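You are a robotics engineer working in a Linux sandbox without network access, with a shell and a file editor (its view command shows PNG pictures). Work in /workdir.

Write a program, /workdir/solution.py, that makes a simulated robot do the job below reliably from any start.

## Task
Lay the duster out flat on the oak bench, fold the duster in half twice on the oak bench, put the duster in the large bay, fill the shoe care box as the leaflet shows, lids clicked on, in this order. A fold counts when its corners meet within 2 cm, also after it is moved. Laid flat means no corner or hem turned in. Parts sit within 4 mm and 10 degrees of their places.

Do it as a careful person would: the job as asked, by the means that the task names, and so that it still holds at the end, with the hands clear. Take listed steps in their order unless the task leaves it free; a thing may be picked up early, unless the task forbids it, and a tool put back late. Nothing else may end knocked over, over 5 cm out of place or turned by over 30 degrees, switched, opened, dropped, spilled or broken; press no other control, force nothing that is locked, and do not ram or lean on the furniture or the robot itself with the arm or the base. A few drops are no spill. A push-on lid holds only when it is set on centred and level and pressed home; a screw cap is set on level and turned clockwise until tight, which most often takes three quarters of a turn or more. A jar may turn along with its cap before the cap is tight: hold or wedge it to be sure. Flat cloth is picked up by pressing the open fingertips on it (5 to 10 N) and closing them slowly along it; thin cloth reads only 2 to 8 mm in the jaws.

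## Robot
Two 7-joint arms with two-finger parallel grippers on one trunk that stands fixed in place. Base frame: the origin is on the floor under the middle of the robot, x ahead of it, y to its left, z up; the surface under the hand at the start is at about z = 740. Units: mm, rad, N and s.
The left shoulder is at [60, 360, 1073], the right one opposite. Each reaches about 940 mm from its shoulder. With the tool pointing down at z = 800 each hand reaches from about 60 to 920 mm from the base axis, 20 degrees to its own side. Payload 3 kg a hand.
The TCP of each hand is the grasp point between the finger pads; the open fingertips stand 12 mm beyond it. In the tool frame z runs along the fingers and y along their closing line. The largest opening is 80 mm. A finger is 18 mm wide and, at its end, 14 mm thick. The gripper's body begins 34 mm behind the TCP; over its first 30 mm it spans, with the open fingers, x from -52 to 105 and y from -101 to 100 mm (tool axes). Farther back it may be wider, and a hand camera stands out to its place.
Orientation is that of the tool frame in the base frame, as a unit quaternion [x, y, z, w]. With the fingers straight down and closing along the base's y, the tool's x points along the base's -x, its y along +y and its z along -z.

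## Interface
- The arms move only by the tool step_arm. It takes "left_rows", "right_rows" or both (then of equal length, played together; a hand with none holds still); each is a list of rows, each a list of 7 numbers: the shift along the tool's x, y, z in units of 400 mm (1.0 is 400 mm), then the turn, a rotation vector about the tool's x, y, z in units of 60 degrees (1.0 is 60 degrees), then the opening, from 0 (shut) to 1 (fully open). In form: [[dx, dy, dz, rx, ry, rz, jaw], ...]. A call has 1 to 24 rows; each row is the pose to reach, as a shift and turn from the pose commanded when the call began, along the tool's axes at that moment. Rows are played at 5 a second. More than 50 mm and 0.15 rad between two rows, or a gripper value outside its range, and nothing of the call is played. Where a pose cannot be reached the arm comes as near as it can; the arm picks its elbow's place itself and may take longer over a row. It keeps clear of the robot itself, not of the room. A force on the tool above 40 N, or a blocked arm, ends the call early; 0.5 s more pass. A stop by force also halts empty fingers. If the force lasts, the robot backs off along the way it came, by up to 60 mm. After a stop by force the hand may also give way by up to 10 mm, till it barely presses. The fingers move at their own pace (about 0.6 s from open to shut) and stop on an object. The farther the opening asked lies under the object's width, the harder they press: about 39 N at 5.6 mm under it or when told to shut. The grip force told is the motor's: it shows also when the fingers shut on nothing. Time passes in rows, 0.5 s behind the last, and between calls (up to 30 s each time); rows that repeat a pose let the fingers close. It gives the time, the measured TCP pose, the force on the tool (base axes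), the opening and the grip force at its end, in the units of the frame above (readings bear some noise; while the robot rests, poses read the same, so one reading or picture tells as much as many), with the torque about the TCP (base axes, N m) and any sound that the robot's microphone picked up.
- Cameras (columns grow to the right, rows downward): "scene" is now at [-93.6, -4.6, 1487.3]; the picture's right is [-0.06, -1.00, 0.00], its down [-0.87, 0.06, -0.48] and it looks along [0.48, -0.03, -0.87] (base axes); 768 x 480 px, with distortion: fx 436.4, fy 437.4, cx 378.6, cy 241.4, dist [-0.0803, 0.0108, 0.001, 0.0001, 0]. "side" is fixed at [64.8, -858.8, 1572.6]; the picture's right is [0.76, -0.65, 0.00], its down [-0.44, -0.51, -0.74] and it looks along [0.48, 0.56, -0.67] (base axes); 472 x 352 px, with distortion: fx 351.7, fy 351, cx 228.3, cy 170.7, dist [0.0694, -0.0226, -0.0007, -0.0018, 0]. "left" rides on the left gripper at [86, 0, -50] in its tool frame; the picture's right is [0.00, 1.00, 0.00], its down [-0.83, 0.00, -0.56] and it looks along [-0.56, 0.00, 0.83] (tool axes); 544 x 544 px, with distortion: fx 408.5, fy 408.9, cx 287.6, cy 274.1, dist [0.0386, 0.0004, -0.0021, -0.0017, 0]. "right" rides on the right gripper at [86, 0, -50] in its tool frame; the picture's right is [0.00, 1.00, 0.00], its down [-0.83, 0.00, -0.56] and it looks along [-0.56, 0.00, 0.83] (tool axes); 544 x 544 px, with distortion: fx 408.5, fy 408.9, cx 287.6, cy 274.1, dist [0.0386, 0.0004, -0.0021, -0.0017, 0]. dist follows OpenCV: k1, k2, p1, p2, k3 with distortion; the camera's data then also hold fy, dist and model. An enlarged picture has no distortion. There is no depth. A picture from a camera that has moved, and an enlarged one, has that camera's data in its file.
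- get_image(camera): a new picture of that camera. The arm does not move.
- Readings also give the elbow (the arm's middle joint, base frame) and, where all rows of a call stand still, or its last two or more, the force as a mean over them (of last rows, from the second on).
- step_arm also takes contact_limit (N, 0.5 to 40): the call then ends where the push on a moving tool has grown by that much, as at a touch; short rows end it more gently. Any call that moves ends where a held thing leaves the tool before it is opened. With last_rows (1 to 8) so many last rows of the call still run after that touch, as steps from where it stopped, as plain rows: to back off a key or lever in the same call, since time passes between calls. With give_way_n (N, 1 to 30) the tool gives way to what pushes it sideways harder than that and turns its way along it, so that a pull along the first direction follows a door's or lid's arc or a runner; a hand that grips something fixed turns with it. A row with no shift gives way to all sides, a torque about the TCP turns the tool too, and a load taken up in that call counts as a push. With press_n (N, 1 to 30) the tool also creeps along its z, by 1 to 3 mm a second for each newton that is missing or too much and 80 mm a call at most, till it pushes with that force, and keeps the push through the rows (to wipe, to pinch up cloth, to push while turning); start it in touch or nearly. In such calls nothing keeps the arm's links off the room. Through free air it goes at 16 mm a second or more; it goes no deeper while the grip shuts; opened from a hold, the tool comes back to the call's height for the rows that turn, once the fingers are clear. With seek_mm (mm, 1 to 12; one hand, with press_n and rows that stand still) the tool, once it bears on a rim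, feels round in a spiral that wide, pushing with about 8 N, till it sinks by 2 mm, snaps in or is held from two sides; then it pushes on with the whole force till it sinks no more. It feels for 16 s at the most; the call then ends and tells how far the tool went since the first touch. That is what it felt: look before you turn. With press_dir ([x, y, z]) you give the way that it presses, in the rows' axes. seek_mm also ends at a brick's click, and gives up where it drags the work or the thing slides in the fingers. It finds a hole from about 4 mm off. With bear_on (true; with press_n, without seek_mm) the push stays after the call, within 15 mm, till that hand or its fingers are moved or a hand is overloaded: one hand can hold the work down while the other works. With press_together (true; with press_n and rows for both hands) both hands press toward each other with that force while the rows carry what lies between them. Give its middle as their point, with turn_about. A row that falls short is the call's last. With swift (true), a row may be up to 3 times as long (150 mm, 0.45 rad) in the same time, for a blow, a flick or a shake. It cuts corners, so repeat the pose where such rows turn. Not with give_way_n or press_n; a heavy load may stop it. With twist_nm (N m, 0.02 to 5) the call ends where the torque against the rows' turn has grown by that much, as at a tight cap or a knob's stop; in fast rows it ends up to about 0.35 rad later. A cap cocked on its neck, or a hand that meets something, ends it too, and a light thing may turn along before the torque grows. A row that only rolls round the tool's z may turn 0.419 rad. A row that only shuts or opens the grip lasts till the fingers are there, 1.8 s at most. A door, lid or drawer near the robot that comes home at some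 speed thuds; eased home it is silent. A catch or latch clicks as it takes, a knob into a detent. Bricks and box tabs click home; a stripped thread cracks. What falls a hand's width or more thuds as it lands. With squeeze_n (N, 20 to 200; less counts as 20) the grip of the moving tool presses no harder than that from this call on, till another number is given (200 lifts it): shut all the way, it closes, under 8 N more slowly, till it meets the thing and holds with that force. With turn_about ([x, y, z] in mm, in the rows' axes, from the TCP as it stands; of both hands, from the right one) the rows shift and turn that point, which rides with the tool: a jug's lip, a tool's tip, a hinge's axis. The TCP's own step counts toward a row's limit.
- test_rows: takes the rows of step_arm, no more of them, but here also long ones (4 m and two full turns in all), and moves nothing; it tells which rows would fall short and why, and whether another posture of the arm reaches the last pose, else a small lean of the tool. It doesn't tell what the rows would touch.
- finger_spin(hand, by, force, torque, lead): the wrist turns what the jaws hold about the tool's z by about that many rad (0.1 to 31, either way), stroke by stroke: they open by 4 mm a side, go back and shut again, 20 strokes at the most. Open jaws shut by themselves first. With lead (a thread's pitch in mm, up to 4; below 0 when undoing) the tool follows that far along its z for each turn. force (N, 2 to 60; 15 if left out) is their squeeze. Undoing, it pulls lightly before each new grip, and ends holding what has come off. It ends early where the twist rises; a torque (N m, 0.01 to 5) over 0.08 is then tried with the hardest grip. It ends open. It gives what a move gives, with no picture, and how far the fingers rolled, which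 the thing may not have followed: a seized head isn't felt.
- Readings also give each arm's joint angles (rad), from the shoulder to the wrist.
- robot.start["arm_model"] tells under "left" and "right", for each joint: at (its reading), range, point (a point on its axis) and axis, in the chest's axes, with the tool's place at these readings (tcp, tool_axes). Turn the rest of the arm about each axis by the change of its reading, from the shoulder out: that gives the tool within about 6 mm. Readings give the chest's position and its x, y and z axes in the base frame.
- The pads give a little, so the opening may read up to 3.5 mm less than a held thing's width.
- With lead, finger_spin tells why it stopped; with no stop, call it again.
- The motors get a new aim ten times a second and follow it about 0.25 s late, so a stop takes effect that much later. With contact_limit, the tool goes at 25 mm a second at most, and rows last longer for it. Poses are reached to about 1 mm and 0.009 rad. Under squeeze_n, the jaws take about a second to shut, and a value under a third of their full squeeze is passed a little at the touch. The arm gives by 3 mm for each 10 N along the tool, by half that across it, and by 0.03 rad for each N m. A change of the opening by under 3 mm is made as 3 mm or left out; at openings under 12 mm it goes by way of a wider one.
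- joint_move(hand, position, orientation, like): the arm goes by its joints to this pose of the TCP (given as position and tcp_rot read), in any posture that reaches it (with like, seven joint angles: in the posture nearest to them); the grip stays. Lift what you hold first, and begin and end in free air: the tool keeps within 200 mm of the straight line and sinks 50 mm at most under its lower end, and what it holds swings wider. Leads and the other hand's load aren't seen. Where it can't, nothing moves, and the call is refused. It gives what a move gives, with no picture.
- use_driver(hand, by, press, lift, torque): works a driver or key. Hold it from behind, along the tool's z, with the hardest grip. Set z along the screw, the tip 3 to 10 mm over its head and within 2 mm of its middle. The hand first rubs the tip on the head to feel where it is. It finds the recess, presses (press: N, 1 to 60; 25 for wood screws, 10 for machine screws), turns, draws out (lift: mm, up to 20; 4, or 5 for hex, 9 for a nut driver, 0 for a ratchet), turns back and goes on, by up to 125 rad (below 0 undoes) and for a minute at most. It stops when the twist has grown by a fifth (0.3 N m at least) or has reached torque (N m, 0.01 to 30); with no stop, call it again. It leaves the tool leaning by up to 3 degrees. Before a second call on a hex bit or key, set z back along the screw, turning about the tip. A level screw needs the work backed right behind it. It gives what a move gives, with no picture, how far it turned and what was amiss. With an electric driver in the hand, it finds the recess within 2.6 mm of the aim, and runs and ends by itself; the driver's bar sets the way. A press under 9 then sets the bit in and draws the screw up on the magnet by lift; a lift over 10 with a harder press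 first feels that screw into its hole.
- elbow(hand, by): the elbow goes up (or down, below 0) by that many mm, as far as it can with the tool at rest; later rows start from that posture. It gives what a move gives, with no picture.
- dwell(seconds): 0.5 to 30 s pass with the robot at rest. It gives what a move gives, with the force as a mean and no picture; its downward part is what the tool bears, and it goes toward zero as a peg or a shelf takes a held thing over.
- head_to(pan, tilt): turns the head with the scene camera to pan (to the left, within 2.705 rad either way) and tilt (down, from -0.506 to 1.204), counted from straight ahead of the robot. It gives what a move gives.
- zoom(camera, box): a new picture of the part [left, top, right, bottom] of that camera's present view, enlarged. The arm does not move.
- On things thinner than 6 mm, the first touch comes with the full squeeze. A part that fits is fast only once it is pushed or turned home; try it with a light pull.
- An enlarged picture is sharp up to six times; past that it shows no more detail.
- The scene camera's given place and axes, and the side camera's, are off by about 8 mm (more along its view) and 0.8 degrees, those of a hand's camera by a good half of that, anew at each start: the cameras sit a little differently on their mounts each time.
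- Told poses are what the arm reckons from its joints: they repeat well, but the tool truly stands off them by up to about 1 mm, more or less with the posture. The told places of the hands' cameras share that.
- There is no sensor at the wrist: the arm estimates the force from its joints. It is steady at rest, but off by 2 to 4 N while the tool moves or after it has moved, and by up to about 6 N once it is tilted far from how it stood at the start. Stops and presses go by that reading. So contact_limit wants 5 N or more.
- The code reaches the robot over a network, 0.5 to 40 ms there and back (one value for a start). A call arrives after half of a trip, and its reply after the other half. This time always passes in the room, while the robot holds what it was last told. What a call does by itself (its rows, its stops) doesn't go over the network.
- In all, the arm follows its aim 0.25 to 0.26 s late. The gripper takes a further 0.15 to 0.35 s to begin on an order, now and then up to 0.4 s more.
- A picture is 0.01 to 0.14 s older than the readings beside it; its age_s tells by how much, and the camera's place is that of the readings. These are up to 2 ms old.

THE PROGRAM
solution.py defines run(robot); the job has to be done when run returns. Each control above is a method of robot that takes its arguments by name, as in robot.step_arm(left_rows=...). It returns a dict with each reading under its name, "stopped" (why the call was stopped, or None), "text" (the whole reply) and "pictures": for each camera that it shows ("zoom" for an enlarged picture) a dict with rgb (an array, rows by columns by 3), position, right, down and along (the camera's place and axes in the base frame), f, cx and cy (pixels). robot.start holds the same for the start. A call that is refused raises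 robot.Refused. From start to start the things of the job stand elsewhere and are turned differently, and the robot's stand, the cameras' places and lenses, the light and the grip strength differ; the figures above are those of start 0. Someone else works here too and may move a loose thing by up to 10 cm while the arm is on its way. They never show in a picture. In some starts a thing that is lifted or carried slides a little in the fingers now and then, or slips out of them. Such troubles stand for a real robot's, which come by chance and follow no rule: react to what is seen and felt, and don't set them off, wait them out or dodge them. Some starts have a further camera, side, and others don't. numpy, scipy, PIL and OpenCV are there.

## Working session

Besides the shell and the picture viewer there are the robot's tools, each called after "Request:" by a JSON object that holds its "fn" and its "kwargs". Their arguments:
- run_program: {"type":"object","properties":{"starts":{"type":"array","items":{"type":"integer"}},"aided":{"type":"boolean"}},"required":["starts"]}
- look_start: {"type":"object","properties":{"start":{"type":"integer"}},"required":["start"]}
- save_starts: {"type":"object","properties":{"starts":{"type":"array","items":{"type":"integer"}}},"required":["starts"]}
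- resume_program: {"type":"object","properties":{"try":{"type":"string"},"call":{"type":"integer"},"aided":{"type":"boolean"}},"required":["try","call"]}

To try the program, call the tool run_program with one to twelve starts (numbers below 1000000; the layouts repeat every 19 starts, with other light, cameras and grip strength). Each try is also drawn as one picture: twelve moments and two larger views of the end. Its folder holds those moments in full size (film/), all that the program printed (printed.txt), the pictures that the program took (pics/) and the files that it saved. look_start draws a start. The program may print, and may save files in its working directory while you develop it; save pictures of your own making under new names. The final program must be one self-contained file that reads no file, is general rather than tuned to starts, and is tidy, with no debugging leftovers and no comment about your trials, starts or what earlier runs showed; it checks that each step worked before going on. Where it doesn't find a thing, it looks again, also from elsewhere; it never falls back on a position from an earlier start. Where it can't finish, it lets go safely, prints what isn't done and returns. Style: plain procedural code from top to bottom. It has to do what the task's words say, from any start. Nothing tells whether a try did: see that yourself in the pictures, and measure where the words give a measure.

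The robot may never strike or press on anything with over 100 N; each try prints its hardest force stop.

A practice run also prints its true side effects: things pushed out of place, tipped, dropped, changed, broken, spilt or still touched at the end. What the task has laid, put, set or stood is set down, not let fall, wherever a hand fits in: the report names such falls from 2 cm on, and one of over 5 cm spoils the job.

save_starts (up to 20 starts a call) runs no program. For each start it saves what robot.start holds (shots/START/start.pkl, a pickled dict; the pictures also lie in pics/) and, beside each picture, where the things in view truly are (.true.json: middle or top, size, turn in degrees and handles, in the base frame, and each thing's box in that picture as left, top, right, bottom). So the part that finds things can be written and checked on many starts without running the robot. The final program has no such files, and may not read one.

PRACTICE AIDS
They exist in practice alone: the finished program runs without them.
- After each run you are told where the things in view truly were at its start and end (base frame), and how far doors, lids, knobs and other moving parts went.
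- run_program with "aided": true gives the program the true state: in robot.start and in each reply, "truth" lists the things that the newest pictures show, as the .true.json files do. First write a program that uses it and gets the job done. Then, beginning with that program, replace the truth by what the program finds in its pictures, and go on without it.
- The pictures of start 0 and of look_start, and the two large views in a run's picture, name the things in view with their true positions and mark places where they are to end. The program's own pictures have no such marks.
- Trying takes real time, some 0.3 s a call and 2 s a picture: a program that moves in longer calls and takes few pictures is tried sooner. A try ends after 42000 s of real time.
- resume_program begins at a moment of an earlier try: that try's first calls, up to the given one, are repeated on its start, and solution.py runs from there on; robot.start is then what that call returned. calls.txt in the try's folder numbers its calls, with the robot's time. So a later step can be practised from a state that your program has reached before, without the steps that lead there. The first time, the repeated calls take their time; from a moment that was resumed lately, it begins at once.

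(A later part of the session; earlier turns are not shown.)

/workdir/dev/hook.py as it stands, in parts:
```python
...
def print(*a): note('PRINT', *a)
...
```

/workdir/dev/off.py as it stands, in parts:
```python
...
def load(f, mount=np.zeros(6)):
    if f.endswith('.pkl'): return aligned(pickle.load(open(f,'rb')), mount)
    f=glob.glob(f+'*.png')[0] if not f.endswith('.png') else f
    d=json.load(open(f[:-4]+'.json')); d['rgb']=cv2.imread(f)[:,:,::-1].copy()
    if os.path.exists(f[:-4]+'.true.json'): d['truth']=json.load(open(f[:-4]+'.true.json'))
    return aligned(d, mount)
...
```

View /workdir/tmp/m.png

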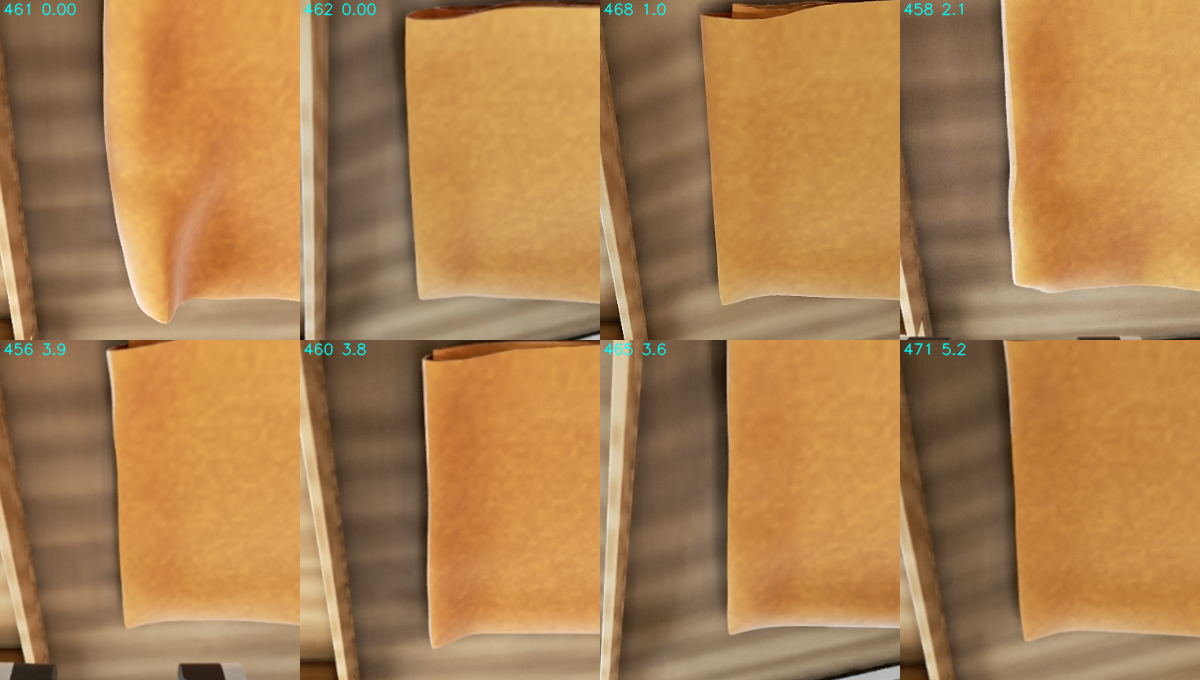

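```bash
cd /workdir && for k in 456 457 458 459 460 461 462 463 465 467 468 471; do echo -n "$k: "; grep -h "pinched \[\[left" runs/067_start$k/log.txt | sed -n 2p | cut -c1-120; done; tail -12 runs/067_start467/log.txt | cut -c1-260; cat dev/tf.py; cat dev/off.py; cat dev/y_dauber.py
```

```text
456: 64|94 pinched [[left,[310.2,144.1,753.8],2.3],[right,[305.9,-116.1,756.5],3.5]]
457: 64|97 pinched [[left,[391.8,4.6,753.3],2.4],[right,[404.7,-255.2,753.9],1.8]]
458: 64|97 pinched [[left,[388.3,162.7,753.9],2.3],[right,[394.1,-101.0,753.5],1.8]]
459: 63|96 pinched [[left,[400.5,120.8,753.6],2.3],[right,[403.2,-142.8,754.1],1.9]]
460: 63|97 pinched [[left,[348.6,142.4,753.4],2.2],[right,[347.8,-120.6,756.3],1.9]]
461: 63|94 pinched [[left,[340.1,168.3,754.1],2.2],[right,[346.8,-96.6,753.9],1.9]]
462: 63|90 pinched [[left,[296.2,173.3,754.0],2.6],[right,[293.4,-90.9,753.9],2.0]]
463: 64|94 pinched [[left,[300.6,129.1,753.8],2.5],[right,[298.6,-135.4,753.5],1.8]]
465: 63|97 pinched [[left,[355.1,174.1,753.6],2.4],[right,[348.4,-88.3,753.4],1.8]]
467: 468: 64|110 pinched [[left,[300.5,10.0,753.9],2.4],[right,[294.8,-251.2,754.0],1.9]]
471: 62|98 pinched [[left,[424.2,156.7,753.6],2.5],[right,[435.7,-108.2,754.1],1.9]]
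58|86 OPEN 0.99 [[575,90,741],[287,85,741],[287,-208,747],[580,-195,741]] [[299,297,292,296],6,2]
60|90 corner left [285.3,87.9,742.0] true-est [c1[2,-3,-1]]
61|90 corner right [286.8,-207.1,742.0] true-est [c2[0,-1,5]]
62|92   TEXT right hand out of reach, approached as far as the arm can: row 2 (row 2: joint 4 at its end (1 is at the shoulder); short by 9.0 mm and 0.0 rad)
62|92   miss right [1.6,-2.4,9.1] 0.00
64|94   TEXT right hand out of reach, approached as far as the arm can: row 1 (row 1: joint 4 at its end (1 is at the shoulder); short by 9.0 mm and 0.0 rad)
64|94   miss right [0.37,-1.8,8.3] 0.00
65|94   TEXT right hand out of reach, approached as far as the arm can: row 1 (row 1: joint 4 at its end (1 is at the shoulder); short by 16.0 mm and 0.0 rad)
65|94   miss left [0.79,-0.16,29.8] 0.01
65|94   miss right [0.37,-1.7,51.7] 0.00
65|94 PRINT Stopped something is in the way of the fingers
65|94 END real 491.2
exec(open('/workdir/dev/off.py').read())
ims = []
for f in sorted(glob.glob('runs/054_start*/my_*p.pkl')):
    p = load(f); im = p['rgb'][:, :, ::-1].copy(); k = im.shape[0]
    c = project(p, p['last'][:3]); im = cv2.getRectSubPix(im, (k, k), (float(np.clip(c[0], k / 2, im.shape[1] - k / 2)), k / 2))
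    im = cv2.resize(im, (310, 310), interpolation=cv2.INTER_AREA); cv2.putText(im, f[14:17] + f[-9:-4] + p['colour'], (3, 14), 0, 0.5, (255, 0, 255), 1, cv2.LINE_AA); ims.append(im)
print(len(ims)); mont('tmp/m.png', ims[:24], 6, 310)
import os, sys, glob, pickle, json, re, time
os.chdir('/workdir')
for _f in sorted(glob.glob('src/[a-e]_*.py')): exec(open(_f).read())
sys.path.insert(0,'dev'); from mont import mont
np.set_printoptions(precision=2, suppress=True, linewidth=200)
def note(*a, **k): pass
def load(f, mount=np.zeros(6)):
    if f.endswith('.pkl'): return aligned(pickle.load(open(f,'rb')), mount)
    f=glob.glob(f+'*.png')[0] if not f.endswith('.png') else f
    d=json.load(open(f[:-4]+'.json')); d['rgb']=cv2.imread(f)[:,:,::-1].copy()
    if os.path.exists(f[:-4]+'.true.json'): d['truth']=json.load(open(f[:-4]+'.true.json'))
    return aligned(d, mount)
def things(p,n): 
    t=p['truth']; t=t['things'] if isinstance(t,dict) else t
    return [x for x in t if x['name']==n]
def draw(pic, items, crop=None, k=2):
    im=cv2.resize(pic['rgb'][:,:,::-1],None,fx=k,fy=k,interpolation=cv2.INTER_CUBIC); al=[]
    for model,pose in items:
        uv=(project(pic,placed(model[:,:3],pose))+.5)*k-.5; al.append(uv)
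        for u,v in uv: cv2.circle(im,(int(round(u*8)),int(round(v*8))),9,(0,255,0),-1,cv2.LINE_AA,3)
    if crop:
        al=np.vstack(al); c=(al.min(0)+al.max(0))/2; s=int((al.max(0)-al.min(0)).max()+crop)
        im=cv2.getRectSubPix(im,(s,s),tuple(map(float,c)))
    return im
def radial(pic, pose, rs, blur=0.8):
    return np.array([np.sqrt(edge_strength(pic, ring(r,0,n=120), pose, blur)[0]).mean() for r in rs])
def peaks(xs, v): return [(round(float(xs[i]),2), round(float(v[i]),2)) for i in range(1,len(v)-1) if v[i]>v[i-1] and v[i]>=v[i+1] and v[i]>0.15]
NAME={'tin':'polish tin','lid':'polish lid','brush':'shining brush','dauber':'polish dauber'}
STARTS = [228, 230, 234, 239, 240, 243]
def main(robot):
    try:
        _begin(robot); get_bearings()
        take_corner('right', -45, across=False); bay = placed(BAY, now.box)[0]
        go({'right': [(at(position('right'), BENCH + 330), None, None), (at(bay + [0, 0, 0], BENCH + 400), facing(0), None), (at(bay, BENCH + 60), None, None)]}, 30)
        let_fall(['right'], 40); park('right'); find_box()
        _dev.drop = [('left', 'dauber', 'cream'), ('right', 'dauber', 'black')]
        for name in [('brush', 'brown'), ('dauber', 'cream'), ('dauber', 'black')]:
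            note('=====', name)
            try: fill(name)
            except Stuck as e: note('PRINT Stopped', e); stand_clear()
            note_save()
    except Stuck as e: note('PRINT Stopped', e)
```

```bash
cd /workdir && ls runs/067_start467 | head -30; sed -n 55,70p runs/067_start467/calls.txt | cut -c1-300; grep -n "TEXT\|miss\|untw" runs/067_start468/log.txt | cut -c1-220 | head; python3 - <<'E'
import pickle,glob
f=glob.glob('/workdir/shots/0/start.pkl')[0]
d=pickle.load(open(f,'rb'))
for j in d['arm_model']['right']['joints'] if 'joints' in d['arm_model']['right'] else [d['arm_model']['right']]: print(j)
print({k:v for k,v in d['arm_model']['right'].items() if k!='joints'})
E
```

```text
calls.txt
film
film.png
log.txt
my_029s.pkl
my_032l.pkl
my_038s.pkl
my_041r.pkl
my_058s.pkl
my_060l.pkl
my_061r.pkl
pics
printed.txt
solution.py
55 85.9 s step_arm
56 85.9 s get_image
57 86.1 s zoom
58 86.2 s zoom
59 89.9 s step_arm
60 89.9 s get_image
61 90.0 s get_image
62 92.0 s step_arm
63 92.7 s step_arm
64 93.5 s step_arm
65 94.2 s step_arm
11:25|40 untwisted left [-0.01,-0.27,-0.03,2.3,-0.01,1.1,-0.04]
12:26|42 untwisted right [-0.02,-0.27,-0.02,2.3,-0.00,1.1,-0.04]
34:77|124   TEXT right hand out of reach, approached as far as the arm can: row 1 (row 1: the arm would meet the other arm; short by 23.0 mm and 0.0 rad)
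35:77|124   miss right [-0.22,0.36,46.9] 0.00
38:82|130   TEXT left hand out of reach, approached as far as the arm can: row 6 (row 6: the arm would meet the other arm; short by 22.0 mm and 0.017 rad)
39:82|130   miss left [15.0,17.3,-4.1] 0.03
40:83|132   TEXT left hand out of reach, approached as far as the arm can: row 1 (row 1: the arm would meet the other arm; short by 13.0 mm and 0.017 rad)
41:83|132   miss left [8.9,9.5,-2.0] 0.01
42:85|134   TEXT left hand out of reach, approached as far as the arm can: row 1 (row 1: the arm would meet the other arm; short by 13.0 mm and 0.0 rad)
43:85|134   miss left [6.8,7.1,34.8] 0.00
{'at': [0.03875, -0.06074, -0.00733, 2.19126, -0.00105, 1.01142, 0.03194], 'range': [[-2.86234, 2.86234], [-1.72788, 1.72788], [-2.86234, 2.86234], [0.10472, 3.03687], [-2.86234, 2.86234], [-0.57596, 3.12414], [-3.64774, 2.07694]], 'point': [[60.0, -360.0, 0.0], [60.0, -360.0, 0.0], [40.8, -360.7, 315.4], [123.1, -358.2, 320.4], [492.2, -346.5, 186.5], [492.2, -346.5, 186.5], [580.1, -343.8, 79.4]], 'axis': [[0.0, 0.0, 1.0], [-0.0386, 0.9993, 0.0], [-0.0607, -0.0023, 0.9982], [-0.0313, 0.9995, 0.0004], [0.847, 0.0268, -0.5309], [-0.0319, 0.9995, -0.0004], [-0.0003, -0.0005, -1.0]], 'slides': [False, False, False, False, False, False, False], 'tcp': [580.1, -343.8, -20.6], 'tool_axes': [[-1.0, 0.0001, 0.0003], [0.0001, 1.0, -0.0005], [-0.0003, -0.0005, -1.0]]}
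{'at': [0.03875, -0.06074, -0.00733, 2.19126, -0.00105, 1.01142, 0.03194], 'range': [[-2.86234, 2.86234], [-1.72788, 1.72788], [-2.86234, 2.86234], [0.10472, 3.03687], [-2.86234, 2.86234], [-0.57596, 3.12414], [-3.64774, 2.07694]], 'point': [[60.0, -360.0, 0.0], [60.0, -360.0, 0.0], [40.8, -360.7, 315.4], [123.1, -358.2, 320.4], [492.2, -346.5, 186.5], [492.2, -346.5, 186.5], [580.1, -343.8, 79.4]], 'axis': [[0.0, 0.0, 1.0], [-0.0386, 0.9993, 0.0], [-0.0607, -0.0023, 0.9982], [-0.0313, 0.9995, 0.0004], [0.847, 0.0268, -0.5309], [-0.0319, 0.9995, -0.0004], [-0.0003, -0.0005, -1.0]], 'slides': [False, False, False, False, False, False, False], 'tcp': [580.1, -343.8, -20.6], 'tool_axes': [[-1.0, 0.0001, 0.0003], [0.0001, 1.0, -0.0005], [-0.0003, -0.0005, -1.0]]}
```

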